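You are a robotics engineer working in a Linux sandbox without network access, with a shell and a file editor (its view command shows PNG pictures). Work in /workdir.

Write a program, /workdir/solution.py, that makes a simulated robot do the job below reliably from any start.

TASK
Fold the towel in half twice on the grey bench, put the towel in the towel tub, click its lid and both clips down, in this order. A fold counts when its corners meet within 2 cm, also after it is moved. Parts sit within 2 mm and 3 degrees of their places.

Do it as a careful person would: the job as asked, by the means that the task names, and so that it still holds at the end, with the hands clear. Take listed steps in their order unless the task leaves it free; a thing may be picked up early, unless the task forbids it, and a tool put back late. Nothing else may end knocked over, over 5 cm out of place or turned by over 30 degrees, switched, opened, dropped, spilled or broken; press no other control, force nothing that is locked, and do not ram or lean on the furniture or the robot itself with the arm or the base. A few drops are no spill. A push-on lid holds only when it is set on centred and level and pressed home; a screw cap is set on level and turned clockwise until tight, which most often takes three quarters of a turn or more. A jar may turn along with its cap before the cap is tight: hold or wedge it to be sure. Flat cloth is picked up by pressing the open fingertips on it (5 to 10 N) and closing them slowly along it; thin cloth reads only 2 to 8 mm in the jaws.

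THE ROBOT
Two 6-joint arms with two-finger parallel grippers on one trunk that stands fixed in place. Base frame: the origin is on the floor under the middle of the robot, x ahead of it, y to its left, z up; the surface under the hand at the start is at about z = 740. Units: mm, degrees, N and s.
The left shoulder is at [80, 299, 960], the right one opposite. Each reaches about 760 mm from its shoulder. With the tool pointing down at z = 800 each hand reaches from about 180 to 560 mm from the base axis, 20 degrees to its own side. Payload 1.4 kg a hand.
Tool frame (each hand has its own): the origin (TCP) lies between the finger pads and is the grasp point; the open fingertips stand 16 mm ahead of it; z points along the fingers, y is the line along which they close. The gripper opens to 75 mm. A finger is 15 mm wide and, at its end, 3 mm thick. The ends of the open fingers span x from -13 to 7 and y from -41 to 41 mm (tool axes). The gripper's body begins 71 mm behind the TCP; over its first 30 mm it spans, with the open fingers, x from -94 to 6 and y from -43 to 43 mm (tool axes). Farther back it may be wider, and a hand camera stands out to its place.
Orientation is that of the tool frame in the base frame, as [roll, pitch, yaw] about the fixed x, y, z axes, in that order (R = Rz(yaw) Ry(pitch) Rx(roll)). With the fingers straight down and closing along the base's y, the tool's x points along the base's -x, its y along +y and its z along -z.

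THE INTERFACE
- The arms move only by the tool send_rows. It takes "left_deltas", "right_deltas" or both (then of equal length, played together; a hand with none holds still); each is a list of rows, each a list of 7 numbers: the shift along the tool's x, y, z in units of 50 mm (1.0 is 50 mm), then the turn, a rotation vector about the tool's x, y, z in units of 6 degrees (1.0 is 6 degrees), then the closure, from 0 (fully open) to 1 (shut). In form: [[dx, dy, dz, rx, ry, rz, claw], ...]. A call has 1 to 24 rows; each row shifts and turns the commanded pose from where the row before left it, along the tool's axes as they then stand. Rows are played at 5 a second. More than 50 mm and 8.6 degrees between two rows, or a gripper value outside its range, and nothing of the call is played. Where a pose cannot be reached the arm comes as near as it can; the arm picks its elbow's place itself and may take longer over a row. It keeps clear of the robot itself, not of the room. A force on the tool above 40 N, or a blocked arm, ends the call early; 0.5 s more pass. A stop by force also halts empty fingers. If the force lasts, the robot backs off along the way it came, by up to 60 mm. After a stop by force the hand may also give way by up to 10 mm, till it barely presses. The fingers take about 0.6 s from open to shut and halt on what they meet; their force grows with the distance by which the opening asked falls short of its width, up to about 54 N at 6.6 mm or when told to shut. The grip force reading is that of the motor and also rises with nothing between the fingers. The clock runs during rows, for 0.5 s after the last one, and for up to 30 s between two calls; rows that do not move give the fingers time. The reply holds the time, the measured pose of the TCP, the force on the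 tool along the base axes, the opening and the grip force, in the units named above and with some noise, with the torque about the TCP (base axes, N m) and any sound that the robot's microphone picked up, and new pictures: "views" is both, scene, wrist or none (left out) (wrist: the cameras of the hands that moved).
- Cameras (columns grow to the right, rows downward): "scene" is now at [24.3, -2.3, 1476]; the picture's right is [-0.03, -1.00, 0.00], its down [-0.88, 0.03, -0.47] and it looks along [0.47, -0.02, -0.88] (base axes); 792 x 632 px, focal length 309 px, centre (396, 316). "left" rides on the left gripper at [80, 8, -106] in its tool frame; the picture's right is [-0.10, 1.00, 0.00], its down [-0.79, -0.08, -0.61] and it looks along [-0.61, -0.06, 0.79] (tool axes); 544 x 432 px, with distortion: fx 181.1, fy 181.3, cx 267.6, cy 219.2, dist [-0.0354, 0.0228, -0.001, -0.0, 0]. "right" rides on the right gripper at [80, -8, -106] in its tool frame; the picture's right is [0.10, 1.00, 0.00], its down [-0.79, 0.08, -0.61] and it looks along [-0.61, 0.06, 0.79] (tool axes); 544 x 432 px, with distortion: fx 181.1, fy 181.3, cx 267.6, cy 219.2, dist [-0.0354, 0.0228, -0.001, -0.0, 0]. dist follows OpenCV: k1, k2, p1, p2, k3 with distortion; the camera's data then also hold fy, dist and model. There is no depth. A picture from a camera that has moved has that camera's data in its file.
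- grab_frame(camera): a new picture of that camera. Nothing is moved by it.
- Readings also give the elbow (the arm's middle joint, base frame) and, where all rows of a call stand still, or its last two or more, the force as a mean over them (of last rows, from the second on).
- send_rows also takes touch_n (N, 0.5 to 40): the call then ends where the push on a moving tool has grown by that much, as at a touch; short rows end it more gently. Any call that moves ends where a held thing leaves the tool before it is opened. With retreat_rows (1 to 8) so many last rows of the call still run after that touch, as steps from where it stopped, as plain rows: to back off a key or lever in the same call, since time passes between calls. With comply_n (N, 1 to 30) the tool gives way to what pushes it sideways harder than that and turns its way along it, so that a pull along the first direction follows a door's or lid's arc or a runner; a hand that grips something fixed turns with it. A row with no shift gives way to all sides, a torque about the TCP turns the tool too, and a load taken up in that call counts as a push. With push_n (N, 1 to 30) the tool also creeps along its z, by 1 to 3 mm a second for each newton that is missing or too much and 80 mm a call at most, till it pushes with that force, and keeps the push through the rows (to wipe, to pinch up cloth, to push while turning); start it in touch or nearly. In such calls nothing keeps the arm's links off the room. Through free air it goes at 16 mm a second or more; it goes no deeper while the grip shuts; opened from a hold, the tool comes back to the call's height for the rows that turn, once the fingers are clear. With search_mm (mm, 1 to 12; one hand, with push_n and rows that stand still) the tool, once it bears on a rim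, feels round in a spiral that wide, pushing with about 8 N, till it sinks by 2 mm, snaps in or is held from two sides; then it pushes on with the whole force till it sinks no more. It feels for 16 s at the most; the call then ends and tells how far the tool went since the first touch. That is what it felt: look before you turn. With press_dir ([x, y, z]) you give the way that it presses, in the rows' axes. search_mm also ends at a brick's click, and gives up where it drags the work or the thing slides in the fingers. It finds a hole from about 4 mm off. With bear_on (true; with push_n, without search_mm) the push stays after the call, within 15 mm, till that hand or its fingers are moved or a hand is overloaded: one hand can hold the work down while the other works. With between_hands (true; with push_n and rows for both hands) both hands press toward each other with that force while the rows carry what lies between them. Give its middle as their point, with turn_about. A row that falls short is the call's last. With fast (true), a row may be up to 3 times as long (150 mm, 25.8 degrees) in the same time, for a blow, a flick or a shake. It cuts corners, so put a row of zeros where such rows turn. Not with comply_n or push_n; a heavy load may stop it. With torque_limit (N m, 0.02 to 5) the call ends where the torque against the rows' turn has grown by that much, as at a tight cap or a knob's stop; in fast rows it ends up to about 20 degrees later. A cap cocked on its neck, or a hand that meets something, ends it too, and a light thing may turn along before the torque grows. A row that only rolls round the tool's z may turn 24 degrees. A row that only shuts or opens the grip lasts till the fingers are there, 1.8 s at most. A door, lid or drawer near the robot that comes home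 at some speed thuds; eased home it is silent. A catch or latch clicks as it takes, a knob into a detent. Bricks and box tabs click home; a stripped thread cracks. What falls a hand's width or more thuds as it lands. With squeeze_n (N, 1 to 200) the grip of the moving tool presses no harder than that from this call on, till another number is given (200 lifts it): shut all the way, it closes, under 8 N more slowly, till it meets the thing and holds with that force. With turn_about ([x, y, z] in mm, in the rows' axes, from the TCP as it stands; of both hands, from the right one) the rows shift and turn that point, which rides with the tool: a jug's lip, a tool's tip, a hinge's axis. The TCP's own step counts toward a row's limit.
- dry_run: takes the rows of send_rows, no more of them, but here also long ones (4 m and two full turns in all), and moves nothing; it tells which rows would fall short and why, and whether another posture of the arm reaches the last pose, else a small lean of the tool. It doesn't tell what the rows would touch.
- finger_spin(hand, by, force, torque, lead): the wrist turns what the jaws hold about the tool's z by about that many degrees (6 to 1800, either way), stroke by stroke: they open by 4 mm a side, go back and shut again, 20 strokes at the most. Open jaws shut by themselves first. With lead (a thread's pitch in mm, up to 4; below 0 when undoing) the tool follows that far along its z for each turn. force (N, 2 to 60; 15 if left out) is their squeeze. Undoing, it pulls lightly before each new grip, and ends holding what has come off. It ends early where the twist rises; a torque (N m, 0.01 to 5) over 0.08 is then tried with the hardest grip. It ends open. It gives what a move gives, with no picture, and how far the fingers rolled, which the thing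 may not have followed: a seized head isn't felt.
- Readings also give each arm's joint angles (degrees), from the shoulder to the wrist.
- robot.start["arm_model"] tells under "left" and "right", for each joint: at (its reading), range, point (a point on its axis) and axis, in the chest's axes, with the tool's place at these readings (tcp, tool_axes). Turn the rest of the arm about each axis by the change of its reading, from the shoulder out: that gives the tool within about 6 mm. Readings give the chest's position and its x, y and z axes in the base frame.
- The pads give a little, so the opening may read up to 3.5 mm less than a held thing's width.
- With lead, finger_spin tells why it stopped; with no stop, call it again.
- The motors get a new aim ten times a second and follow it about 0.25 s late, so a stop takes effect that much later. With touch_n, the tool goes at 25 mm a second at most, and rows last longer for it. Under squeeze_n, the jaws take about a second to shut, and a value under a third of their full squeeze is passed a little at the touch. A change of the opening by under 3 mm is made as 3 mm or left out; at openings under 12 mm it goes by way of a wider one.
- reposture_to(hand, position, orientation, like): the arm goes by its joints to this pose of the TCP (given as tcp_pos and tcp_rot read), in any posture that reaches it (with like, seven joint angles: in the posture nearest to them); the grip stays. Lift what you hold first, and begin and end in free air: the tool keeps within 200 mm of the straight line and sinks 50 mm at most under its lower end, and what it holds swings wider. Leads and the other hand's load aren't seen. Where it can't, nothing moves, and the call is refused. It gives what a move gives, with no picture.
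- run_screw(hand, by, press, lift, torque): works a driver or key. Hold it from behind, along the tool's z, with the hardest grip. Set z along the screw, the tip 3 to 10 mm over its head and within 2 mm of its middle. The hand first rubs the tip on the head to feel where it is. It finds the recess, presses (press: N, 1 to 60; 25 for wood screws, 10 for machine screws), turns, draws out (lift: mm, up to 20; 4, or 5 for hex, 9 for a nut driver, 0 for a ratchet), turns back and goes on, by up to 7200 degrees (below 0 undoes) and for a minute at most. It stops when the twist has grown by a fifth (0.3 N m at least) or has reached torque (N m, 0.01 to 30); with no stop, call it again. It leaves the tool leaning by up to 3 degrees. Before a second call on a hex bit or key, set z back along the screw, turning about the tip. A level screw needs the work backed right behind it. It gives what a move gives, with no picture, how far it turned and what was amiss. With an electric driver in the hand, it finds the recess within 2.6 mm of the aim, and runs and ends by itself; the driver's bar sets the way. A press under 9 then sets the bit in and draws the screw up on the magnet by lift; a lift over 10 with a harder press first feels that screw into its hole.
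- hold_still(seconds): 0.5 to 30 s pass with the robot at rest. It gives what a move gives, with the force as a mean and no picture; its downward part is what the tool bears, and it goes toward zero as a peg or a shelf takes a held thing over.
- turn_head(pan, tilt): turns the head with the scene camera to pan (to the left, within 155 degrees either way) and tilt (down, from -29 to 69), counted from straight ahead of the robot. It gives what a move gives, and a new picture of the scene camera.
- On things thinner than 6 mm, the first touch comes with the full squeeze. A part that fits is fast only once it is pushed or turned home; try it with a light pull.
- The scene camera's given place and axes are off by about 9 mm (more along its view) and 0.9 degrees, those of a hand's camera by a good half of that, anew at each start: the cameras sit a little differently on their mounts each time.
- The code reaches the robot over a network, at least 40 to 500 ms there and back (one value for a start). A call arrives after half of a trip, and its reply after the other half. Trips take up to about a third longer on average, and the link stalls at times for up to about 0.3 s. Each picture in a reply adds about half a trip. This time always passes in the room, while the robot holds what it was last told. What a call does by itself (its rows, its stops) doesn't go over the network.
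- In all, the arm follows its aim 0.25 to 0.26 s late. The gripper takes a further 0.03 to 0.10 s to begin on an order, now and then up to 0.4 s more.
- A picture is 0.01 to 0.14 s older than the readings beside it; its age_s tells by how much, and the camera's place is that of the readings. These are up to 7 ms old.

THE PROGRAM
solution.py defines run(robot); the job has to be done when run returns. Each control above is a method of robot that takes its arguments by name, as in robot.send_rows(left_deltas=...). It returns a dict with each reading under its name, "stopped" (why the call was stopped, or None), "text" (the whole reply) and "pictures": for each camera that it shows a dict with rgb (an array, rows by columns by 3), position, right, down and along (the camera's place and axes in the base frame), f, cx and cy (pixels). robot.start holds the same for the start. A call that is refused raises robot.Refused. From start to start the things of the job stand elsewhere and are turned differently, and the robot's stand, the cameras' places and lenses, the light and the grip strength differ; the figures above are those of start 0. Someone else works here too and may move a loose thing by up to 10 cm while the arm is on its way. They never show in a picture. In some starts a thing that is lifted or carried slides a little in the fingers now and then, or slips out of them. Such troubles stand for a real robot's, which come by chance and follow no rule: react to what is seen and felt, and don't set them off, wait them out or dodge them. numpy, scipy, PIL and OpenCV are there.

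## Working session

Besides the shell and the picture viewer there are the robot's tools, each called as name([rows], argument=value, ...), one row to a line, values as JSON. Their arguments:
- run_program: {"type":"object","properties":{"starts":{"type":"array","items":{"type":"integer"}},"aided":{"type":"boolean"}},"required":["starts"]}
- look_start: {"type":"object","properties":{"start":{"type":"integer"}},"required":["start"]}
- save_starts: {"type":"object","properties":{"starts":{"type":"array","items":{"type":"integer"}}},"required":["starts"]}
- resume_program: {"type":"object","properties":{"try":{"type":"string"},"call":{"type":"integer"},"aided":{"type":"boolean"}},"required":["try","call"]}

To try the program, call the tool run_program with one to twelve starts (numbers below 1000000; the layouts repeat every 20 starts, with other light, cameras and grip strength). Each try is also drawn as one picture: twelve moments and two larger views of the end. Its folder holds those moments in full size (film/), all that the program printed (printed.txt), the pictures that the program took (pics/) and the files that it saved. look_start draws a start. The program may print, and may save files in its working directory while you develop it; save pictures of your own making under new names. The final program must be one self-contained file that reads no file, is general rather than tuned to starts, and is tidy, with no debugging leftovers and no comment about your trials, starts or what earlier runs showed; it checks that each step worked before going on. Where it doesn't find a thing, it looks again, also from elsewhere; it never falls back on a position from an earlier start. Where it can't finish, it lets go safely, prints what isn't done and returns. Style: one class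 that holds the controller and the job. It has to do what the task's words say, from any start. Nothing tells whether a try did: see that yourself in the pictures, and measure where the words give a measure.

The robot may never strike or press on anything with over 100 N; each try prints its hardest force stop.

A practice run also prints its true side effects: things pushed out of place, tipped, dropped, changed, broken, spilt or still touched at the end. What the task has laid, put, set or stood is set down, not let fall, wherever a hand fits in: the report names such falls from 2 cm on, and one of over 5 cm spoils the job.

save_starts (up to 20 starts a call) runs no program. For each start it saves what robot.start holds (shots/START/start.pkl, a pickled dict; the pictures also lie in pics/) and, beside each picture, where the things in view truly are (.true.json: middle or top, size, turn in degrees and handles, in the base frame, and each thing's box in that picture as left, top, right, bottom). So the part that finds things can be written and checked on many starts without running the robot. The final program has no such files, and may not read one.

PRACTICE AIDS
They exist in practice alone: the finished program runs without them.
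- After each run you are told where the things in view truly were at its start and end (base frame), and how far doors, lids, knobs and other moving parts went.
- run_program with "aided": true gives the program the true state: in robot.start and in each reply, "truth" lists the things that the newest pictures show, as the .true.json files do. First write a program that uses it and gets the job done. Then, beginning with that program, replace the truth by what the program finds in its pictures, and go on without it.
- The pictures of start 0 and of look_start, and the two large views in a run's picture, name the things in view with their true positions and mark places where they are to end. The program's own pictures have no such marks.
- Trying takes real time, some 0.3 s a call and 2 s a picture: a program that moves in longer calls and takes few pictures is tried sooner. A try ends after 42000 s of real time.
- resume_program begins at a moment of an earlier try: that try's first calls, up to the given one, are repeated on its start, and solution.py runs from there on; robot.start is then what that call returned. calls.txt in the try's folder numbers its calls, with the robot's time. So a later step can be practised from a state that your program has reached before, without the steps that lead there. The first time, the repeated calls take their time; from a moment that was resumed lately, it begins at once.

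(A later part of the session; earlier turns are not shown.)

```bash
cd /workdir/dev; sed -n 340,670p job.py
```

```text
            self.slide_to_edge(overhang)
            hems, turn = self.hems
            x, yaw = hems[0] + HEM_GRIP[self.layers], self.bench[1] + turn
            p, outside = self.spot(x, -5, height), self.spot(x, -37, height)
            R = self.attitude("right", [p, outside], yaw, 15, 55)
            self.move(35, 8, right=[dict(p=outside + Z * 60, R=R, opening=FULL_OPENING), dict(p=outside)])
            self.move(10, right=[dict(p=p - Z * 2), {}] + [dict(p=p - Z * opening / 30, opening=opening) for opening in (60, 48, 36, 24)])
            self.move(hold=4, squeeze=HEM_SQUEEZE, right=dict(opening=0))
            hold = (self.place_of(self.pose("right")[0]) - hems) @ turned(Z * turn)
            self.hem_tilt = np.degrees(np.arcsin(R[:, 2] @ toward(yaw)))
            if holds_all() and self.move(18, right=self.hem_way((x, 0, 25, 50))) and holds_all():
                return x, hold[:2]
            overhang = -hems[1] + (4 if self.opening("right") < thickest else -7)
            self.move(10, right=[dict(p=p + Z * 4, R=R), dict(opening=30), {}, dict(p=outside)])
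            self.see_folded()
        raise RuntimeError("cannot grip all layers of the folded towel")

    def carry_hems(self, way, step=16, hold=0):
        if self.opening("right") < EMPTY or not self.move(step, hold=hold, right=way):
            raise RuntimeError("the towel slipped from the fingers")

    def second_fold(self):
        """Lift the strip's right end, which draws its left end near, and lay the one on the other.

        The held end is first set down beyond the other, where it shows how far it reaches from the fingers."""
        x, (ahead, depth) = self.take_hems()
        hanging = self.hem_way((x, 0, 200, 10), (x, 45, 165, 0))
        self.carry_hems(self.hem_way((x, 12, 80, 30), (x, 5, 160, 15)) + hanging, hold=1)
        outline = self.place_of(self.see_towel(self.view("right")))
        middle, turn, size = box_round(outline[outline[:, 1] > outline[:, 1].max() - 80])
        axes, goal = turned(Z * turn), np.array([ahead, size[1] / 2 - depth, 0])

        def way(shift, *places):
            return self.hem_way(*[(*(middle + axes @ (goal + shift + Y * along))[:2], height, roll)
                                  for along, height, roll in places], turn=turn)

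        def see_corner():
            outline = (self.place_of(self.see_towel(self.view("right"), 4)) - middle) @ axes
            end = extent(outline, -X * 68, 90, 60)[1]
            return np.array([extent(outline, Y * (end - 5), 0, 10)[0], end, 0])

        approach = (-95, 135, -15), (-45, 90, -28), (-34, 68, -30)
        landing = (-14, 42, -30), (-5, 24, -26), (0, 13, -20)
        self.carry_hems(way(Y * 18, *approach, *landing), hold=1)
        reach = see_corner() - Y * 18 - X * RAISED_CORNER
        self.carry_hems(way(0, (-15, 70, -30), (-95, 160, -15)) + hanging + way(Y * -6, *approach), hold=1)
        shift = np.clip(np.nan_to_num(see_corner() - reach), (-5, -14, 0), (7, 16, 0)) - Y * LAYER_CREEP
        self.carry_hems(way(shift, *landing), hold=1)
        self.move(16, right=[dict(opening=16), dict(opening=30), {}, *way(shift, (8, 30, -20), (14, 60, -20))])
        self.layers, self.hems = 4, (middle + axes @ (goal + Y * depth), turn + 180)

    def turn_packet(self):
        """Turn the twice folded towel half round, so that its hems come to the bench's end."""
        for _ in range(4):
            middle, turn = self.see_folded(), self.hems[1]
            if abs(turn) < 15:
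                return
            self.slide_folded(middle, (middle[0], PACKET_LENGTH / 2 - OVERHANG[4]), 10 + turn / 2, 10 - turn / 2)
            self.hems = np.array([middle[0], -OVERHANG[4], 0]), 0
        raise RuntimeError("cannot turn the folded towel")

    def take_packet(self):
        """Take up the twice folded towel by its hems, and let it hang."""
        x, (_, depth) = self.take_hems()
        self.drape = PACKET_LENGTH - depth
        self.carry_hems(self.hem_way((x, 22, 80, 25), (x, 90, 155, 0), (x, 120, self.drape + 30, 0), (x, 90, self.drape + 85, 0)))

    def look_past_packet(self):
        """Take the hanging towel aside, and find the tub anew."""
        self.move(22, 6, hold=1, right=self.hem_way((TOWEL_REACH, -40, self.drape + 85, 0)))
        self.look_for("tub")

    def lay_packet(self):
        """Set the hanging towel's fold down at one end of the tub and draw the rest down toward the other.

        The hand leans well over as the fold lands, since a bend at the fingers shifts one half along the other."""

        def at(along, height, lean):
            rim, R = self.tub_pose()
            yaw = wrapped(heading(R[:, 1]) - 45, 180) + 45
            p = over(rim + toward(yaw - 90) * along + toward(yaw) * (HEM_GRIP[4] - 5), height)
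            return dict(p=p, R=facing(yaw, self.hem_tilt, -lean))

        drape, end = self.drape, 105 - self.drape
        self.move(22, 6, hold=2, right=at(55, drape + 85, 12))
        if not self.refine(self.view("scene"), ("tub",), (3, 2, 1.5), 0.35):
            self.look_past_packet()
            self.move(22, 6, hold=2, right=at(55, drape + 85, 12))
        self.carry_hems([at(56, drape + 42, 36), at(92, drape + 18, 45), at(90, drape + 6, 45), at(35, drape - 30, 44),
                         at(end + 40, 80, 37), at(end + 11, 40, 34), at(end + 4, 24, 28), at(end, 13, 20)], 14)
        self.move(12, right=[dict(opening=16), dict(opening=30), {}, at(end - 8, 30, 20), at(end - 14, 60, 20), at(end - 14, 100, 20)])

    # ---- The tub ----

    def take_tub(self):
        """Grip the tub's left wall."""

        def at_wall(height, inward=0):
            rim, R = self.tub_pose()
            yaw = wrapped(heading(R[:, 0]), 90)
            half = np.abs(toward(yaw + 90) @ R[:, :2]) @ TUB_RIM[:2] / 2
            p = rim + toward(yaw + 90) * half - toward(yaw) * 30 - Z * 24
            return dict(p=p + Z * height - toward(yaw + 90) * inward, R=self.attitude("left", [p, p + Z * 100], yaw, 15))

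        for _ in range(4):
            self.travel(left=dict(at_wall(100, 60), opening=45))
            if self.refine(self.view("left"), ("tub",), (14, 8, 4, 2), 0.35):
                self.move(20, hold=1, left=[at_wall(50), at_wall(10), at_wall(0), {}, dict(opening=0)])
                if EMPTY < self.opening("left") < 10:
                    return
            self.release("left")
            self.park("left")
            self.look_for("tub", "lid")
        raise RuntimeError("cannot grip the tub")

    def fetch_tub(self):
        """Slide the held tub round the lid to where both hands reach it."""
        (rim, R), (tip, hand_R), taken = self.tub_pose(), self.pose("left"), self.lid_outline()
        turn = turned(Z * wrapped(self.bench[1] - heading(R[:, 0]), 90))
        half = np.abs(turned(Z * -self.bench[1]) @ turn @ R)[:2, :2] @ (CLIP_PIVOT[0], TUB_RIM[1] / 2 + 2)
        x, inset, _ = self.place_of(rim)
        lane = max(x - 8, min(x + 8, taken[:, 0].max() + half[0] + 8))
        goal = (max(380, self.homes["lid"][0][0] + 10),
                max(half[1] + 10, min(taken[:, 1].min() - half[1] - 20, self.place_of(Y * -60)[1])))
        self.move(18, 4, hold=1, left=[dict(p=self.spot(*place, TUB_HEIGHT) + turn @ (tip - rim), R=turn @ hand_R)
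                                       for place in ((lane, inset - 50), (lane, goal[1]), goal)])
        new_tip, new_R = self.pose("left")
        turn = turned(Z * turn_of(new_R @ hand_R.T)[2])
        self.suppose("tub", (*(new_tip + turn @ (rim - tip))[:2], heading(turn @ R[:, 0])), (8, 8, 4))
        self.release("left", opening=30, lift=100)
        seen = self.refine(self.view("left"), ("tub",), (18, 10, 4, 2), 0.3)
        self.park("left")
        if not (seen and self.refine(self.view("scene"), ("tub",), (3, 2, 1.5), 0.35)):
            self.look_past_packet()

    def pack(self):
        """Put the folded towel in the tub."""
        self.turn_packet()
        self.slide_to_edge(OVERHANG[4])
        self.look_for("tub", "lid")
        self.take_tub()
        self.take_packet()
        self.fetch_tub()
        self.lay_packet()
        self.park("right")
        view = self.view("scene")
        self.suppose("tub", self.state[self.slots["tub"]], (6, 6, 3))
        if not self.refine(view, ("tub",), (4, 2, 1.5), 0.55):
            self.look_for("tub")
        rim, R = self.tub_pose()
        if not (np.abs((self.see_towel(view, 12) - rim) @ R)[:, :2] < np.array(TUB_RIM[:2]) / 2 + 8).all():
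            raise RuntimeError("the towel does not lie inside the tub")

    # ---- The lid ----

    def lid_turn(self, R):
        """The turn, mostly none or a quarter to the left, that brings the lid in line with these axes."""
        return wrapped(heading(R[:, 0]) - heading(self.lid_pose()[1][:, 0]) - 45, 180) + 45

    def take_handle(self, yaw, goal, goal_R):
        """Grip the lid's handle with the hand's heading nearest to yaw, tilted so that it can bring it to the goal."""
        there = self.attitude("left", [over(goal, SEAT + HANDLE_GRIP + 30)], yaw + self.lid_turn(goal_R), 20)
        tilt = np.degrees(np.arccos(-there[2, 2]))
        for height in (110, 0):
            lid, lid_R = self.lid_pose()
            quarters = round((yaw - heading(lid_R[:, 0])) / 90)
            p, R = lid + lid_R[:, 2] * HANDLE_GRIP, lid_R @ facing(90 * quarters, tilt)
            if height:
                self.travel(left=dict(p=p + Z * height, R=R, opening=FULL_OPENING if quarters % 2 else 45))
                if not self.refine(self.view("left"), ("lid",), (14, 8, 4, 2)):
                    return False
        self.move(20, left=[dict(p=p + Z * 35, R=R), dict(p=p + Z * 10), dict(p=p), {}, {}, dict(opening=0)])
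        tip, R = self.pose("left")
        self.grip = R.T @ (lid - tip), R.T @ lid_R
        if self.opening("left") > 10 and self.see_held_lid("left"):
            return np.linalg.norm(self.grip[0]) < HANDLE_GRIP + 8
        return False

    def see_held_lid(self, *cameras):
        """Measure how the lid sits in the hand."""
        tip, hand_R = self.pose("left")
        p, R = tip + hand_R @ self.grip[0], hand_R @ self.grip[1]
        yaw = heading(R[:, 0])
        self.suppose("lid", (*(p - Z * BENCH), *turn_of(R @ turned(-Z * yaw))[:2], yaw), (4, 4, 3, 2, 2, 2))
        shares = [self.refine(self.view(name), ("lid",), (4, 2, 2) if name == "scene" else (24, 14, 8, 4, 2), 0.15)
                  for name in cameras]
        p, R = self.lid_pose()
        self.grip, self.held = (hand_R.T @ (p - tip), hand_R.T @ R), (p, R, self.aim["left"])
        return any(shares)

    def carry_lid(self, p, R):
        """The waypoint that brings the held lid from where it was last seen to this pose."""
        lid, lid_R, aim = self.held
        return dict(p=p + R @ lid_R.T @ (aim["p"] - lid), R=R @ lid_R.T @ aim["R"])

    def set_lid(self):
        """Carry the held lid over the tub, centre it by sight, and press it on. True where it snapped home."""
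        rim, R = self.tub_pose()
        seat, (lid, lid_R) = over(rim, SEAT), self.lid_pose()
        R = turned(Z * (heading(lid_R[:, 0]) + self.lid_turn(R)))
        if not self.move(20, 6, hold=2, left=[self.carry_lid(over(lid, SEAT + 35), turned(Z * heading(lid_R[:, 0]))),
                                              self.carry_lid(seat + Z * 35, R), self.carry_lid(seat + Z * 25, R)]):
            return False
        for height in (17, 15):
            if not (self.see_held_lid("left", "scene") and self.move(8, hold=1, left=self.carry_lid(seat + Z * height, R))):
                return False
        self.heard = ""
        self.move(4, left=[self.carry_lid(seat, R), dict(force=-Z * 2)])
        for radius in (6, 12):
            if "snap" not in self.heard:
                self.move(left=[self.carry_lid(seat + toward(angle) * radius, R) for angle in range(0, 400, 40)]
                          + [self.carry_lid(seat, R)])
        for force in (12, 25):
            self.move(left=dict(force=-Z * force))
            if "snap" in self.heard:
                break
        self.move(left=dict(force=-Z))
        return self.see_held_lid("left", "scene") and "snap" in self.heard

    def put_lid_on(self):
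        for _ in range(6):
            rest = self.lid_pose()
            if self.take_handle(-90, *self.tub_pose()):
                if self.set_lid():
                    return
                if self.opening("left") > 10:
                    lid, R = self.lid_pose()
                    self.move(20, 6, left=[self.carry_lid(over(lid, SEAT + 35), R),
                                           self.carry_lid(over(rest[0], SEAT + 35), rest[1]), self.carry_lid(*rest)])
            self.release("left")
            self.park("left")
            self.look_for("lid", "tub")
        raise RuntimeError("the lid does not snap onto the tub")

    def slide_tub(self, yaw, *places):
        """Slide the closed tub by its handle through these places, turning it to yaw on the way to the first."""
        R = turned(Z * yaw)
        self.move(14, 5, hold=1, left=[self.carry_lid(over(place, SEAT), R) for place in places])
        self.see_held_lid("left")
        self.release("left", lift=110)

    def see_closed_lid(self, hand):
        x, y, *_, yaw = self.state[self.slots["lid"]]
        self.suppose("lid", (x, y, SEAT, 0, 0, yaw), (8, 8, 0.1, 0.05, 0.05, 4))
        return self.refine(self.view(hand), ("lid",), (20, 10, 4, 2))

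    def close_clip(self, hand, force):
        """Sweep the clip on this hand's side down with one fingertip, bear on the lid with the other, and squeeze.

        True where it clicked."""
        side, opening, lid = SIDE[hand], 58.0, self.lid_pose()[0]
        lookout = self.waypoint(hand, lid + Y * side * 40 + Z * 130, self.bench[1], 20)
        self.travel(**{hand: dict(lookout, opening=opening)})
        if not self.see_closed_lid(hand):
            self.park(hand)
            self.look_for("closed_lid")
            return False
        lid, R = self.lid_pose()
        yaw, roll = wrapped(heading(R[:, 0]) + 90, 180), -30.0 * side
        outward = toward(yaw + 90 * side)
        pivot = lid + outward * CLIP_PIVOT[0] + Z * CLIP_PIVOT[1] - facing(yaw, 0, roll)[:, 1] * side * opening / 2
        points = [pivot + outward * out + Z * up for out, up in ((22, 55), (22, 15), (22, -4), (18, -15), (11, -23))]
        self.heard = ""
        self.move(30, 8, **{hand: [dict(p=points[0] + Z * 20, R=self.attitude(hand, points, yaw, 10, roll)), dict(p=points[0])]})
        self.move(6, squeeze=200, **{hand: [dict(p=p) for p in points[1:]] + [dict(force=-Z * force)]})
        for squeeze in (8, 14, 20, 26):
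            if "click" not in self.heard:
                self.move(**{hand: [dict(opening=opening - squeeze, p=points[-1] + Z * 0.5 * (k % 2)) for k in range(3)]})
        self.move(30, 8, **{hand: [dict(opening=opening + 10), {}, dict(force=NO_FORCE), dict(p=points[0] + Z * 40)]})
        return "click" in self.heard

    def close_clips(self):
        """Bring the tub in front of the robot, with a clip to either side, and close them."""
        (lid, R), (x, y, _) = self.lid_pose(), self.homes["lid"][0]
        yaw = heading(R[:, 0])
        self.slide_tub(yaw + wrapped(self.bench[1] + 135 - yaw, 180) - 45, (max(410, x + 40), min(y - 50, 100)))
        self.see_closed_lid("left")
        for hand in HANDS:
            if not any(self.close_clip(hand, force) for force in (16, 20, 24, 28)):
                raise RuntimeError(f"the {hand} clip does not click down")
            self.park(hand)

    def return_tub(self):
        """Slide the closed tub back to where it stood, a finger's width short of the wall."""
        home, R = self.homes["tub"]
        home = home - toward(self.bench[1]) * 10
        for _ in range(3):
            if self.take_handle(-self.lid_turn(R), home, R):
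                lid, lid_R = self.lid_pose()
                self.slide_tub(heading(lid_R[:, 0]) + self.lid_turn(R), (home[0] - 70, lid[1]), (home[0] - 20, home[1]), home)
                return
            self.release("left")
            self.park("left")
            self.look_for("closed_lid")
        raise RuntimeError("cannot grip the lid's handle")

    # ---- The job ----

    def give_up(self):
        """Set down whatever is held, let go, and take the hands away."""
        for hand in HANDS:
            try:
                if self.aim[hand]["opening"] == 0 and self.opening(hand) > EMPTY:
                    tip = self.pose(hand)[0]
                    self.move(15, **{hand: dict(p=over(tip, min(tip[2] - BENCH, 30)), force=NO_FORCE)})
                self.release(hand)
                self.park(hand)
            except (RuntimeError, self.robot.Refused) as trouble:
                print(f"The {hand} hand could not be taken away: {trouble}")

    def run(self):
        steps = [("find the things", self.survey), ("fold the towel once", self.first_fold),
                 ("fold it again", self.second_fold), ("put it in the tub", self.pack),
                 ("click the lid on", self.put_lid_on), ("click both clips down", self.close_clips),
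                 ("slide the tub back", self.return_tub)]
        for k, (_, step) in enumerate(steps):
            try:
                step()
            except (RuntimeError, self.robot.Refused) as trouble:
                print(f"Stopped: {trouble}. Not done: {', '.join(name for name, _ in steps[k:])}.")
                self.give_up()
                return
        self.park(*HANDS)
        print("The towel lies folded in the tub, and the lid and both clips are down.")


def run(robot):
    TowelPacker(robot).run()
```

```bash
cd /workdir/dev; cat t_v2.py; echo -----; cat t_v4.py; echo ----; cat res2.py; echo -----; cat dbg.py; echo ----; cat p5.py; echo ---; cat pm.py; echo; cat n2.py
```

```text
def trial(s):
    def tell(tag):
        s.robot.grab_frame(camera='left'); s.robot.grab_frame(camera='right'); t=s.robot.truth['towel']; c=np.array(t['own_corners'])
        print(tag,'d %.0f %.0f'%(np.linalg.norm(c[0]-c[1]),np.linalg.norm(c[2]-c[3])),'right',short(c[0]-c[1]),'left',short(c[3]-c[2]),'len %.0f %.0f'%(np.linalg.norm(c[0]-c[3]),np.linalg.norm(c[2]-c[1])),'top',t['top_z'])
    notch={h:s.see_pinch(h)[2] for h in HANDS}; tilts={h:V['tilt']*(notch[h]>15) for h in HANDS}; print(short(notch))
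    tips = {hand: s.place_of(s.pose(hand)[0]) for hand in HANDS}
    insets = {"right": PINCH_INSET + 4 - OVERHANG[2]}
    insets["left"] = insets["right"] + np.linalg.norm(tips["left"] - tips["right"])
    start = s.near_limit()
    def at(hand, x, height, inset=None):
        p = s.spot(x, insets[hand] if inset is None else inset, height)
        return s.waypoint(hand, p, s.bench[1] - 90 * SIDE[hand], tilts[hand])
    s.move(20, hold=1, **{hand: [dict(force=NO_FORCE), at(hand, x, 90, inset), at(hand, x - 25, 150, inset),
                                    at(hand, start, 155)] for hand, (x, inset, _) in tips.items()}); tell('hang')
    s.move(14, **{hand: [at(hand, start + x, height) for x, height in ((15, 133), (65, 108), (163, 10), (173, 8))] for hand in HANDS}); tell('laid')
    s.move(15, hold=1, **{hand: [dict(opening=30), {}, at(hand, start + 203, 14), at(hand, start + 203, 60)] for hand in HANDS}); tell('free')
-----
def trial(s):
    print(*[short((*s.see_pinch(h),s.opening(h))) for h in HANDS])
    for h in V['order']:
        s.pinch(*h); print(*[short((*s.see_pinch(h),s.opening(h))) for h in HANDS])
----
# res2.py trial.py 'dict(...)' RUN:CALL ... : like res.py for several moments, told apart by the robot's time
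import sys,pickle,base64,zlib,os
S={}
for a in sys.argv[3:]:
    run,call=a.split(':'); call=int(call); b,s=run.split('/')
    L,snaps=pickle.load(open(f'/workdir/runs/{b}_start{s}/log.pkl','rb')); k=max(k for k in snaps if k<=call+(L[call+1][0]=="grab_frame"))
    S[(L[call][2]['t'],*L[call][2]['right_tcp_pos'])]=base64.b64encode(zlib.compress(snaps[k])); print(a,k)
open('/tmp/trial.py','w').write('\nV=%s\n'%sys.argv[2]+open(sys.argv[1]).read())
open('/tmp/snap.py','w').write("import base64,zlib\nSNAP=%r\ndef variant(b):\n    now=np.r_[b.robot.start['t'],b.robot.start['right_tcp_pos']]\n    b.__dict__.update(pickle.loads(zlib.decompress(base64.b64decode(SNAP[min(SNAP,key=lambda k:np.abs(now-k).sum())])))); Exp.run=trial\n"%S)
os.system('sh /workdir/dev/mk.sh /tmp/trial.py /tmp/snap.py')
-----


import pickle,time,builtins,traceback,sys
np.set_printoptions(precision=1,suppress=True,linewidth=200)
def log(*a):
    with open('log.txt','a') as f: builtins.print(*a,file=f)
def print(*a): log('PRINT',*a); builtins.print(*a)
def short(v):
    if isinstance(v,dict): return v.get('name') or '{'+' '.join(k+':'+short(x) for k,x in v.items())+'}'
    if isinstance(v,(tuple,list)): return '('+' '.join(map(short,v))+')'
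    if isinstance(v,np.ndarray): return short(v.tolist()) if v.size<13 else 'arr'
    if isinstance(v,(float,np.floating)): return '%.2f'%v if abs(v)<1 else '%.1f'%v if abs(v)<30 else '%.0f'%v
    return str(v)
class Rec:
    def __init__(s,r): s.r=r; s.start=dict(r.start); s.start.setdefault('arm_model',ARM0); s.Refused=r.Refused; s.log=[('start',{},s.start)]; s.truth={}; s.note(s.start)
    def note(s,r):
        for x in r.get('truth') or []: s.truth[x['name']]=x
    def __getattr__(s,n):
        def f(**k):
            r=getattr(s.r,n)(**k); s.log.append((n,k,r)); s.note(r)
            e=[l[:150].replace('; the commanded pose is now the measured one','').replace(', approached as far as the arm can','') for l in r['text'].split('\n') if not l.startswith(('left_','right_','chest','t:','head','stops so')) and 'joints allow' not in l]
            if any(e) and n!='grab_frame': log('   >>',len(s.log)-1,e)
            return r
        return f
class Exp(TowelPacker):
    EXTRA={}
    def __init__(s,robot):
        super().__init__(Rec(robot)); s.t0=time.time(); s.snaps={}; s.last={}
    def tell(s):
        T=s.robot.truth; o={}
        if 'towel' in T:
            c=np.array(T['towel']['own_corners']); d=lambda i,j:int(np.linalg.norm(c[i]-c[j]))
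            o['tw']='d %d %d %d %d x%d c0%s c3%s top %d'%(d(0,1),d(3,2),d(0,3),d(1,2),max(d(0,2),d(1,3)),short(c[0]),short(c[3]),T['towel']['top_z'])
        if 'towel tub' in T: t=T['towel tub']; o['tub']='tub'+short(t['centre']+[t['yaw'],t['tilt']])
        if all(k in T for k in('towel tub','blue tub lid','left tub clip','right tub clip')):
            l,a,c=[T[k] for k in('blue tub lid','left tub clip','right tub clip')]; m=(np.array(a['pivot'])+c['pivot'])/2; r=m-[*t['centre'][:2],799]
            o['lid']=('lid-tub'+short([*r,wrapped(l['yaw']-t['yaw'],180),l['tilt']]) if np.linalg.norm(r)<60 else 'lid'+short([*m,l['yaw'],l['tilt']]))+' clips %.0f %.0f'%(a['now'],c['now'])
        out=[v for k,v in o.items() if s.last.get(k)!=v]; s.last=o; return ' '.join(out)
    def move(s,*a,**k):
        r=super().move(*a,**k); f=sys._getframe(1); hs=[h for h in HANDS if h in k]
        while f.f_code.co_name in('travel','g','carry_hems'): f=f.f_back
        name=f.f_code.co_name
        for c in s.EXTRA.get(name,()): s.robot.grab_frame(camera=c)
        s.snaps[len(s.robot.log)-1]=pickle.dumps({k:v for k,v in s.__dict__.items() if k not in('robot','reply','snaps','tracing','t0','last')})
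        log('#%d t%.0f r%.0f %s'%(len(s.robot.log)-1,s.reply['t'],time.time()-s.t0,name),'' if r else 'LOST',*['%s%s e%.0f o%.1f'%(h[0],short(s.pose(h)[0]-Z*740),np.linalg.norm(s.pose(h)[0]-s.aim[h]['p']),s.opening(h)) for h in hs],'|',s.tell())
        return r
def wrap(n,show):
    def g(s,*a,**k):
        r=getattr(TowelPacker,n)(s,*a,**k); log('   ',n,show(s,a,r)); return r
    setattr(Exp,n,g)
wrap('refine',lambda s,a,r:short((a[0],a[1],r))+''.join(short(s.state[s.slots[t]]) for t in a[1] if t!='towel'))
wrap('see_pinch',lambda s,a,r:short((a[0],r,s.opening(a[0]))))
wrap('see_side',lambda s,a,r:short((a[0],np.linalg.norm(r[0]-r[1]))))
wrap('find_bench_end',lambda s,a,r:short(s.bench))
wrap('see_folded',lambda s,a,r:short(s.hems))
_box=box_round
def box_round(o):
    r=_box(o); log('    box',short(r)); return r
wrap('take_hems',lambda s,a,r:short(r))
wrap('take_packet',lambda s,a,r:short((s.drape,s.hem_tilt)))
def run(robot):
    b=Exp(robot)
    try:
        variant(b); b.run()
        if b.robot.truth: b.robot.grab_frame(camera='scene'); b.last={}; log('END',b.tell())
    except Exception as e: log(traceback.format_exc()); print('CRASH',repr(e)[:200])
    finally: b.save()
Exp.save=lambda s:pickle.dump((s.robot.log,s.snaps),open('log.pkl','wb'))
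----
# hem profile after each pinch with a notch
import sys,re,glob,pickle,numpy as np
from off import *
S=load('/workdir/dev/cur.py'); rows=[]
for d in sorted(glob.glob('/workdir/runs/0[3-9]?_start*')):
    b=int(d.split('/')[-1][:3])
    if b<42 or not glob.glob(d+'/log.pkl'): continue
    txt=open(d+'/log.txt').read()
    if ' park ' not in txt[:40]: continue
    R=Run(S,d.split('/')[-1]); L=R.L; B=R.b
    for n,(k,line) in enumerate(re.findall(r'#(\d+) t\d+ r\d+ pinch (.*)',txt)):
        k=int(k)
        if b==54 and n>2: continue
        for h in('left','right'):
            if ' %s('%h[0] not in line.split('|')[0]: continue
            i=min(i for i,(nm,kw,r) in enumerate(L) if nm=='grab_frame' and kw['camera']==h and i>k)
            B.__dict__.update(pickle.loads(R.snaps[max(j for j in R.snaps if j<=i)])); v=R.view(i)
            tip,Rr=B.pose(h); ht=tip[2]-741; c=B.see_side(v,ht); o=B.see_towel(v,ht); al=S.heading(c[0]-c[1]); ins=(c.mean(0)-tip)@S.toward(al+90)
            prof=ins-np.array([S.extent(o,tip+S.toward(al)*q,al+90,3)[1] for q in range(-36,37,4)])
            if np.nanmax(prof)>14 and B.opening(h)>1.5: rows.append((h,d[-12:-9]+'/'+d[-3:],i,n,ins,prof))
for r in sorted(rows,key=lambda r:r[0]): print(r[0][0],'%s:%d'%r[1:3],r[3],'%.0f |'%r[4],' '.join('%3.0f'%x for x in r[5]))
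---
# montage by call index: pm.py cols crop(l,t,r,b|-) scale run:idx[,idx..] ...   idx may be "name+k": k-th picture after ...
import sys,pickle,numpy as np
from PIL import Image,ImageDraw
cols=int(sys.argv[1]); crop=None if sys.argv[2]=='-' else tuple(map(int,sys.argv[2].split(','))); sc=float(sys.argv[3]); ims=[]
for a in sys.argv[4:]:
    r,ix=a.split(':'); b,s=r.split('/'); L=pickle.load(open(f'/workdir/runs/{b}_start{s}/log.pkl','rb'))[0]
    for i in map(int,ix.split(',')):
        while not L[i][2].get('pictures'): i+=1
        n,p=list(L[i][2]['pictures'].items())[0]; im=Image.fromarray(np.uint8(p['rgb']))
        if n=='scene': im=im.crop((210,170,560,448)).resize((544,432),Image.BICUBIC)
        if crop: im=im.crop(crop) if n!='scene' else im.resize((crop[2]-crop[0],crop[3]-crop[1]))
        im=im.resize((int(im.width*sc),int(im.height*sc)),Image.BICUBIC); ImageDraw.Draw(im).text((3,3),f'{s} #{i} {n}',fill='red'); ims.append(im)
w,h=ims[0].size; W=Image.new('RGB',(w*cols,h*((len(ims)+cols-1)//cols)))
for i,im in enumerate(ims): W.paste(im,(i%cols*w,i//cols*h))
W.save('/workdir/pics/z.png')

# new second fold: spreads and offsets of the upper half (ahead = toward the corners, out = toward the hems)
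import sys,re,glob,pickle,numpy as np
from scipy.spatial.distance import pdist
print('start lie | F1 | folded spread (side out) | turned | in tub | end | grips z/opening | slides')
for b in sys.argv[1:]:
  for d in sorted(glob.glob(f'/workdir/runs/{b}_start*'),key=lambda d:int(d.split('start')[1])):
    if not glob.glob(d+'/log.pkl'): continue
    s=int(d.split('start')[1]); L=pickle.load(open(d+'/log.pkl','rb'))[0]; txt=open(d+'/log.txt').read()
    def T(i,n='towel'): return next(x for _,_,r in L[i::-1] for x in r.get('truth') or [] if x['name']==n)
    def I(n): return [int(m) for m in re.findall(r'#(\d+) t\d+ r\d+ %s '%n,txt)]
    if not I('second_fold'): print(s,'-'); continue
    along=s%20 in(5,6,7,8,11,13,14,15); c=np.array(T(I('first_fold')[-1])['own_corners']); k=I('second_fold')[-1]
    o='%4d %s | %2d %2d'%(s,'xa'[along],np.linalg.norm(c[0]-c[1]),np.linalg.norm(c[2]-c[3]))
    for i,M in zip([k,*[i for i in I('slide_folded') if i>k][-1:],*I('lay_packet')[-1:]],(((-1,0),(0,1)),((1,0),(0,-1)),((0,1),(-1,0)) if along else ((1,0),(0,1)))):
        c=np.array(T(i)['own_corners']); h=np.array(M)@(c[0]+c[1]-c[2]-c[3])[:2]/2; o+=' | %2d (%3.0f %3.0f)'%(pdist(c).max(),*h)
    t=T(len(L)-1); o+=' | %2d top %d'%(pdist(np.array(t['own_corners'])).max(),t['top_z']-740)
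    o+=' | '+' '.join('%.0f/%s'%(float(z),w) for z,w in re.findall(r'take_hems +r\(\S+ \S+ (\S+)\) e\d+ o(\S+)',txt) if float(w)<20 and float(z)<17)
    print(o,'|',sum(i<k for i in I('slide_folded'))//2,sum(i>k for i in I('slide_folded'))//2,'pinches',len(re.findall(r'see_pinch \(left \(.*\) \d\.\d',txt)))
```

```bash
cd /workdir/dev; cat ed.py; cat arm0.py ids.py; cat smoke2.py; cat mock.py | head -80; ls /workdir/runs | tail -30
```

```text
class Ed:
    def __init__(s,f): s.f='/workdir/dev/'+f; s.s=open(s.f).read()
    def rep(s,a,b,n=1):
        assert a in s.s,a
        s.s=s.s.replace(a,b,n); return s
    def cut(s,a,b,new=''):
        i=s.s.index(a); j=s.s.index(b,i+1) if b else len(s.s); s.s=s.s[:i]+new+s.s[j:]; return s
    def save(s): open(s.f,'w').write(s.s)
ARM0={'left': {'at': [3.81, 12.58, 0.0, 93.81, 73.62, 90.27, 3.88], 'range': [[-148.0, 173.0], [-88.0, 118.0], [0.0, 0.0], [2.0, 175.0], [-88.0, 88.0], [2.0, 178.0], [-118.0, 118.0]], 'point': [[60.0, 300.0, -40.9], [80.0, 298.6, 0.0], [80.0, 298.6, 0.0], [137.3, 294.8, 257.7], [388.7, 278.1, 246.1], [428.1, 275.5, 172.1], [388.7, 278.2, 136.8]], 'axis': [[0.0, 0.0, -1.0], [0.0665, 0.9978, 0.0], [0.0, 0.0, 0.0], [0.0665, 0.9978, 0.0], [0.0665, 0.9978, 0.0], [0.9978, -0.0665, -0.0001], [-0.0002, -0.0047, 1.0]], 'slides': [False, False, False, False, False, False, False], 'tcp': [344.8, 278.8, 5.8], 'tool_axes': [[-1.0, -0.0012, -0.0002], [-0.0012, 1.0, 0.0047], [0.0002, 0.0047, -1.0]]}, 'right': {'at': [45.26, 19.82, 0.0, 77.68, 82.53, 90.19, 45.24], 'range': [[-148.0, 173.0], [-88.0, 118.0], [0.0, 0.0], [2.0, 175.0], [-88.0, 88.0], [2.0, 178.0], [-118.0, 118.0]], 'point': [[60.0, -300.0, -40.9], [74.1, -285.8, 0.0], [74.1, -285.8, 0.0], [137.1, -222.2, 248.4], [313.5, -44.1, 275.9], [341.3, -16.1, 201.8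], [313.6, -44.2, 166.6]], 'axis': [[0.0, 0.0, 1.0], [-0.7104, 0.7038, 0.0], [0.0, 0.0, 0.0], [-0.7104, 0.7038, 0.0], [-0.7104, 0.7038, 0.0], [-0.7038, -0.7104, 0.0005], [0.002, -0.0027, -1.0]], 'slides': [False, False, False, False, False, False, False], 'tcp': [269.8, -44.6, 35.5], 'tool_axes': [[-1.0, -0.0004, -0.002], [-0.0004, 1.0, -0.0027], [0.002, -0.0027, -1.0]]}}
IDS={0: (308.7, -1.9, 62.0), 1: (300.4, 10.0, 61.9), 2: (336.1, -10.4, 62.8), 3: (397.2, -3.1, 58.6), 4: (374.3, -1.0, 61.4), 5: (409.0, 12.5, 59.0), 6: (330.5, -3.6, 61.2), 7: (323.9, -2.3, 61.1), 8: (393.3, 3.1, 62.2), 9: (394.7, 15.6, 59.4), 10: (325.4, -9.7, 64.4), 11: (297.8, 2.9, 58.8), 12: (380.7, 2.7, 62.4), 13: (406.9, 15.9, 60.5), 14: (343.1, -0.1, 58.6), 15: (297.8, -6.9, 60.7), 16: (392.1, 3.2, 61.5), 17: (367.0, -3.6, 59.9), 18: (355.5, 21.2, 60.1), 19: (320.7, -6.5, 61.1), 20: (326.7, 8.2, 61.8), 21: (301.7, 14.5, 64.0), 22: (404.8, -7.6, 63.2), 23: (346.7, 1.3, 57.1), 24: (391.6, -7.0, 63.0), 25: (333.9, 16.2, 59.8), 26: (398.2, -5.0, 61.7), 27: (335.5, -0.5, 61.0), 28: (402.8, 6.6, 61.5), 29: (303.1, 10.9, 58.7), 30: (339.1, -10.8, 63.5), 31: (296.1, 2.1, 54.4), 32: (332.7, 8.4, 61.8), 33: (298.8, 13.0, 60.3), 34: (371.1, 0.1, 58.7), 35: (410.0, -3.5, 57.8), 36: (371.4, 8.9, 62.4), 37: (366.1, -11.6, 64.8), 38: (316.5, 14.8, 60.7), 39: (339.0, -3.4, 61.0)}
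def which(b):
    r=b.robot.start; return min(IDS,key=lambda s:np.abs(np.subtract(IDS[s],(r["pictures"]["scene"]["f"],*r["head pan, tilt"]))).sum())
# run the built solution.py against a kinematic fake that serves recorded pictures; stops after a few calls
import sys,os,pickle,numpy as np
sys.path.insert(0,'/workdir/dev'); from off import load
os.makedirs('/tmp/sm',exist_ok=True); os.chdir('/tmp/sm'); os.system('rm -f log.txt')
L=pickle.load(open('/workdir/runs/047_start199/log.pkl','rb'))[0]
class R:
    class Refused(Exception): pass
    start=L[0][2]; i=0
    def __getattr__(s,n):
        def f(**k):
            s.i+=1
            if s.i>12 or L[s.i][0]!=n: raise KeyboardInterrupt(f'smoke ok up to call {s.i}')
            return L[s.i][2]
        return f
S=load('/workdir/solution.py')
if len(sys.argv)>1: S.which=lambda b:int(sys.argv[1])
try: S.run(R())
except KeyboardInterrupt as e: print(e)
# kinematic robot + idealised perception: catches logic and reach errors
import sys,json,os,traceback
from off import *
from scipy.spatial.transform import Rotation as Rot
os.system('cat /workdir/dev/core.py /workdir/dev/job.py > /tmp/m.py'); S=load('/tmp/m.py'); globals().update({k:v for k,v in vars(S).items() if not k.startswith('__')})
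S.STIFFNESS=S.STIFFNESS*1e3
def poly(c): return np.concatenate([np.linspace(c[i],c[(i+1)%4],200) for i in range(4)])
class Fake:
    class Refused(Exception): pass
    def __init__(s,n):
        s.start=pickle.load(open(f'/workdir/shots/{n}/start.pkl','rb')); s.r=dict(s.start); s.notes=[]
    def note(s,t):
        f=sys._getframe(1)
        while f.f_code.co_name in('send_rows','play','move','travel'): f=f.f_back
        if not s.notes or s.notes[-1][0]!=(f.f_code.co_name,t[:6]): s.notes.append(((f.f_code.co_name,t[:6]),t))
    def send_rows(s,**k):
        r=dict(s.r); r['text']=''; r['stopped']=None; b=s.b; P={}
        for h in HANDS:
            p=np.array(r[h+'_tcp_pos']); R=Rot.from_euler('xyz',r[h+'_tcp_rot'],degrees=True).as_matrix(); q=np.array(r[h+'_joint angles'])[JOINTS]; P[h]=[]
            for row in k.get(h+'_deltas',[]):
                assert np.isfinite(row).all()
                p=p+R@row[:3]*50; R=R@turned(np.array(row[3:6])*6); r[h+'_opening']=max(b.thick[h],75*(1-row[6])); q0=q; q,e=b.inverse(h,p+16*R[:,2],R,q); n=len(k[h+'_deltas'])
                if e>1 or q[2]<17 or q[2]>165: s.note(f'reach {h} {p} {q} {e:.0f}')
                if np.abs(q-q0).max()>30: s.note(f'jump {h} {p} {q-q0}')
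                t,_,pts,_=b.forward(h,q); ch=[*pts[1:5],t,p+R@[90,0,-115]]; P[h].append(np.concatenate([np.linspace(u,v,5) for u,v in zip(ch,ch[1:])]))
                if min(x[0] for x in ch[2:])<200 and p[2]<900: s.note(f'stand {h} {p}')
            if not P[h]: t,_,pts,_=b.forward(h,q); ch=[*pts[1:5],t,p+R@[90,0,-115]]; P[h]=[np.concatenate([np.linspace(u,v,5) for u,v in zip(ch,ch[1:])])]*24
            r[h+'_tcp_pos']=p.tolist(); r[h+'_tcp_rot']=Rot.from_matrix(R).as_euler('xyz',degrees=True).tolist(); r[h+'_joint angles']=np.insert(q,2,0).tolist()
        d=min(np.linalg.norm(u[:,None]-v,axis=2).min() for u,v in zip(P['left'],P['right']))
        if d<130: s.note(f'arms {d:.0f}')
        if min(b.aim[h]['force'][2] for h in HANDS)<-10: r['text']='heard: snap click'
        r['t']+=n*.2+.7; s.r=r; return r
class M(TowelPacker):
    def __init__(s,n):
        f=Fake(n); super().__init__(f); f.b=s; s.thick={'left':2,'right':2}
        T={x['name']:x for x in json.load(open(f'/workdir/shots/{n}/pics/000_scene.true.json'))['things']}
        s.c=np.array(T['towel']['own_corners']); s.ye=T['grey bench']['top'][1]-650; s.wall=T['grey bench']['top'][0]+280
        s.W={k:[np.array([*T[m]['centre'][:2],740.]),turned(Z*T[m]['yaw'])] for k,m in(('lid','blue tub lid'),('tub','towel tub'))}; s.att={}; s.tub0=s.W['tub']; s.on=False
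    def view(s,name,picture=None): return dict(name=name,p=np.zeros(3))
    def sync(s,k):
        p,R=s.W[k]; s.state[s.slots[k]]=(*p[:2],heading(R[:,0])) if k=='tub' else (*(p-Z*740),0,0,heading(R[:,0])); return .5
    def find_lid(s,v,*a): return s.sync('lid')
    def find_tub(s,v): return s.sync('tub')
    def find_towel(s,v): s.tracing=v,0,0; return True
    def refine(s,v,things,*a): [s.sync(k) for k in things if k!='towel']; return .5
    def find_bench_end(s,v,near): s.bench=np.array([400,s.ye,740.]),0.; return True
    def see_towel(s,v,height=2): return poly(s.c)
    def smooth(s,h):
        a=s.sides[h].copy(); r=super().smooth(h); s.c[1]=s.c[0]+s.c[2]-s.c[3]; s.c=s.c+(s.sides[h]-a)[0]; return r
    def rect(s,x0,x1,y0,y1): s.c=np.array([(x0,y0,741),(x1,y0,741),(x1,y1,741),(x0,y1,741.)])
    def play(s,aims,o):
        f=sys._getframe(2); name=f.f_code.co_name; was={h:s.aim[h]['opening'] for h in HANDS}; before=s.pose('right')[0]
        if name=='take_handle': s.thick['left']=15
        n=super().play(aims,o); tip,R=s.pose('left')
        for k,(a,A) in s.att.items(): s.W[k]=[tip+R@a,R@A]
        if s.aim['left']['opening']>0: s.att={}
        elif was['left']>0: s.att={k:(R.T@(s.W[k][0]-tip),R.T@s.W[k][1]) for k in {'take_tub':['tub'],'take_handle':['lid']+['tub']*s.on}.get(name,[])}
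        if name=='set_lid' and 'snap' in s.heard: s.on=True; s.att['tub']=(R.T@(s.W['tub'][0]-tip),R.T@s.W['tub'][1]); s.robot.note('lid %s %.0f'%(s.W['lid'][0]-s.W['tub'][0],wrapped(heading(s.W['lid'][1][:,0])-heading(s.W['tub'][1][:,0]),180)))
        if was['right']==0 and s.aim['right']['opening']>0:
            x,y,_=before
            if name in('first_fold','lay_strip'): s.rect(x-137,x+11,y-40,y+318); s.thick['right']=4.2
            if name=='second_fold': s.rect(x-64,x+84,y+14-180,y+14)
            if name=='lay_packet': x,y,_=s.W['tub'][0]; s.rect(x-70,x+70,y-70,y+70); s.robot.note('T*%s tilt %.0f/%.0f'%(s.W['tub'][0][:2].round(),s.hem_tilt,np.degrees(np.arcsin(-s.aim['right']['R'][2,0]))))
        if name=='carry_hems' and s.layers==2 and s.aim['right']['p'][2]>880: s.c[2:,1]=s.ye+216
        if name=='slide_folded' and any(a['right']['force'].any() for a in aims): s.c[:,1]+=s.pose('right')[0][1]-before[1]
        return n
for n in map(int,sys.argv[1:]) if sys.argv[1:] else range(20):
    S.print=lambda *a:a[0].startswith('The towel lies') or print(*a)
    b=M(n)
    try: b.run()
    except Exception: print(traceback.format_exc()); break
    print(n,'t%.0f'%b.reply['t'],'home',(b.W['tub'][0]-b.tub0[0])[:2].round(),'%.0f'%wrapped(heading(b.W['tub'][1][:,0])-heading(b.tub0[1][:,0]),360),[k[0]+': '+t for k,t in b.robot.notes])
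052_start238
053_start240
053_start241
053_start242
053_start244
053_start245
053_start246
053_start247
053_start249
053_start250
053_start253
053_start258
053_start259
054_start260
054_start262
054_start263
054_start264
054_start269
054_start270
054_start273
054_start274
055_start202
056_start202
057_start250
058_start234
059_start250
060_start234
061_start234
062_start202
063_start244
```

```bash
cd /workdir/dev; cat core.py job.py > cur.py; time python3 p5.py; cat off.py
```

```text
l 047/187:18 0 38 |  -6  -4  -3  -2  -1   0   3   5  10  18  15  14  13  12  11   9   9   8   7
l 048/202:18 0 44 |   4   5   6   7   8  10  13  18  28  24  23  22  21  20  19  18  17  16  14
l 048/203:19 0 48 |   7   7   8   8   9  10  11  14  20  23  20  19  17  16  15  14  13  13  12
l 048/205:22 0 42 |  10  11  12  12   9   8   8   8  10  12  14  14  14  13  13  12  12  11  10
l 052/230:18 0 43 |   7   7   8   9  11  13  16  21  28  22  21  20  20  19  18  17  15  14  13
l 052/230:42 1 43 |   3   4   5   6   8  10  14  18  24  27  25  24  24  22  21  18  17  15  14
l 052/234:16 0 47 |   8   9  10  12  15  18  22  29  30  26  23  21  20  18  17  15  13  11  11
l 053/242:18 0 41 |   4   5   6   6   8  10  13  18  26  21  19  18  17  16  15  14  13  12  11
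l 053/244:16 0 43 |   3   4   5   6   7   8  10  13  22  22  20  19  18  17  16  15  14  13  12
l 053/253:25 1 47 |   8  10  11  12  13  16  20  27  37  31  28  27  26  24  22  21  19  17  16
l 053/253:84 3 45 |  29  28  28  28  27   3   3   3   4   9   9   8   7   7   6   6   6   6   6
l 053/253:113 4 43 |  40  39  40  40  40  40  41  40 nan nan  41  41  41  41  41  41  41  10   9
l 053/253:143 5 44 |  43  43  43  43  43  43  44  37  10  15  13  11   9   8   7   6   5   6   5
l 054/262:20 0 35 |   4   5   5   6   7   8  10  13  20  20  17  16  14  13  12  12  11  10   9
l 054/262:53 1 4 |   1  12  22  29  34  37  39  41 nan nan nan nan nan nan nan nan nan  35  34
l 054/264:16 0 43 |   6   6   7   7   9  12  14  20  27  23  22  21  20  19  17  16  14  13  12
l 054/264:44 1 19 |  22  21  21  21  21  20   0   1   5   7   7   6   6   6   6   5   5   4   3
l 054/264:70 2 18 |  27  26  26  26  26  26  -2   0   5   5   4   5   4   4   3   2   2   1   1
l 054/273:16 0 35 |   5   6   6   7   8   9  11  14  22  21  18  17  16  15  13  11  11  10  10
r 052/222:49 1 41 |   3   3   4   4   5   6   8  10  13  18  20  25  18  16  15  14   8   6   5
r 052/222:63 2 47 |   3   3   4   4   5   6   9  12  15  18  20  25  21  19  19  17  14   9   6
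r 052/222:71 3 49 |   3   3   3   3   4   4   4   6   7   8  10  11  14  14   8   6   5   4   4
r 053/250:17 0 42 |   5   6   7   9  10  13  16  17  18  22  25  22  18  14  12  10   9   9   8
r 053/250:24 1 42 |   7   8  10  12  14  17  18  19  20  21  20  13   5   3   2   2   3   3   3
r 053/250:31 2 42 |   7   8  10  12  15  17  19  20  22  22  19  13   6   2   2   2   3   3   3
r 053/250:38 3 43 |   7   9  10  12  15  17  20  21  22  20  18  13   6   3   2   3   4   4   4
r 053/250:61 4 38 |  10  12  14  16  19  21  25  26  25  22  16  11   4   3   3   3   4   4   4
r 053/250:73 5 43 |   7   9  11  13  14  17  19  21  22  21  20  14   6   3   3   3   3   4   4
r 053/250:84 6 46 |   7   9  11  13  15  17  19  20  22  20  18  12   4   2   2   2   3   3   2
import pickle,numpy as np,sys,importlib.util
np.set_printoptions(precision=1,suppress=True,linewidth=200)
def load(path):
    sp=importlib.util.spec_from_file_location('sol',path); S=importlib.util.module_from_spec(sp); sp.loader.exec_module(S); return S
class Run:
    def __init__(s,S,d):
        s.L,s.snaps=pickle.load(open(f'/workdir/runs/{d}/log.pkl','rb')); s.start=s.L[0][2]; s.Refused=Exception; s.b=S.TowelPacker(s)
    def at(s,i):
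        s.b.reply=next(r for n,_,r in s.L[i::-1] if n!='grab_frame')
    def view(s,i,name=None):
        s.at(i); P=s.L[i][2]['pictures']; name=name or list(P)[0]; return s.b.view(name,P[name])
    def truth(s,i,name):
        return next(x for _,_,r in s.L[i::-1] for x in r.get('truth') or [] if x['name']==name and 'centre' in x)
    def corners(s,i): return np.array(s.truth(i,'towel')['own_corners'])
real	0m7.846s
user	0m4.798s
sys	0m3.089s
```

```bash
cd /workdir/dev; python3 pm.py 3 - 1 053/250:17 053/253:26 052/234:16 053/242:18 053/244:16 048/202:18
```

```text
(no output)
```

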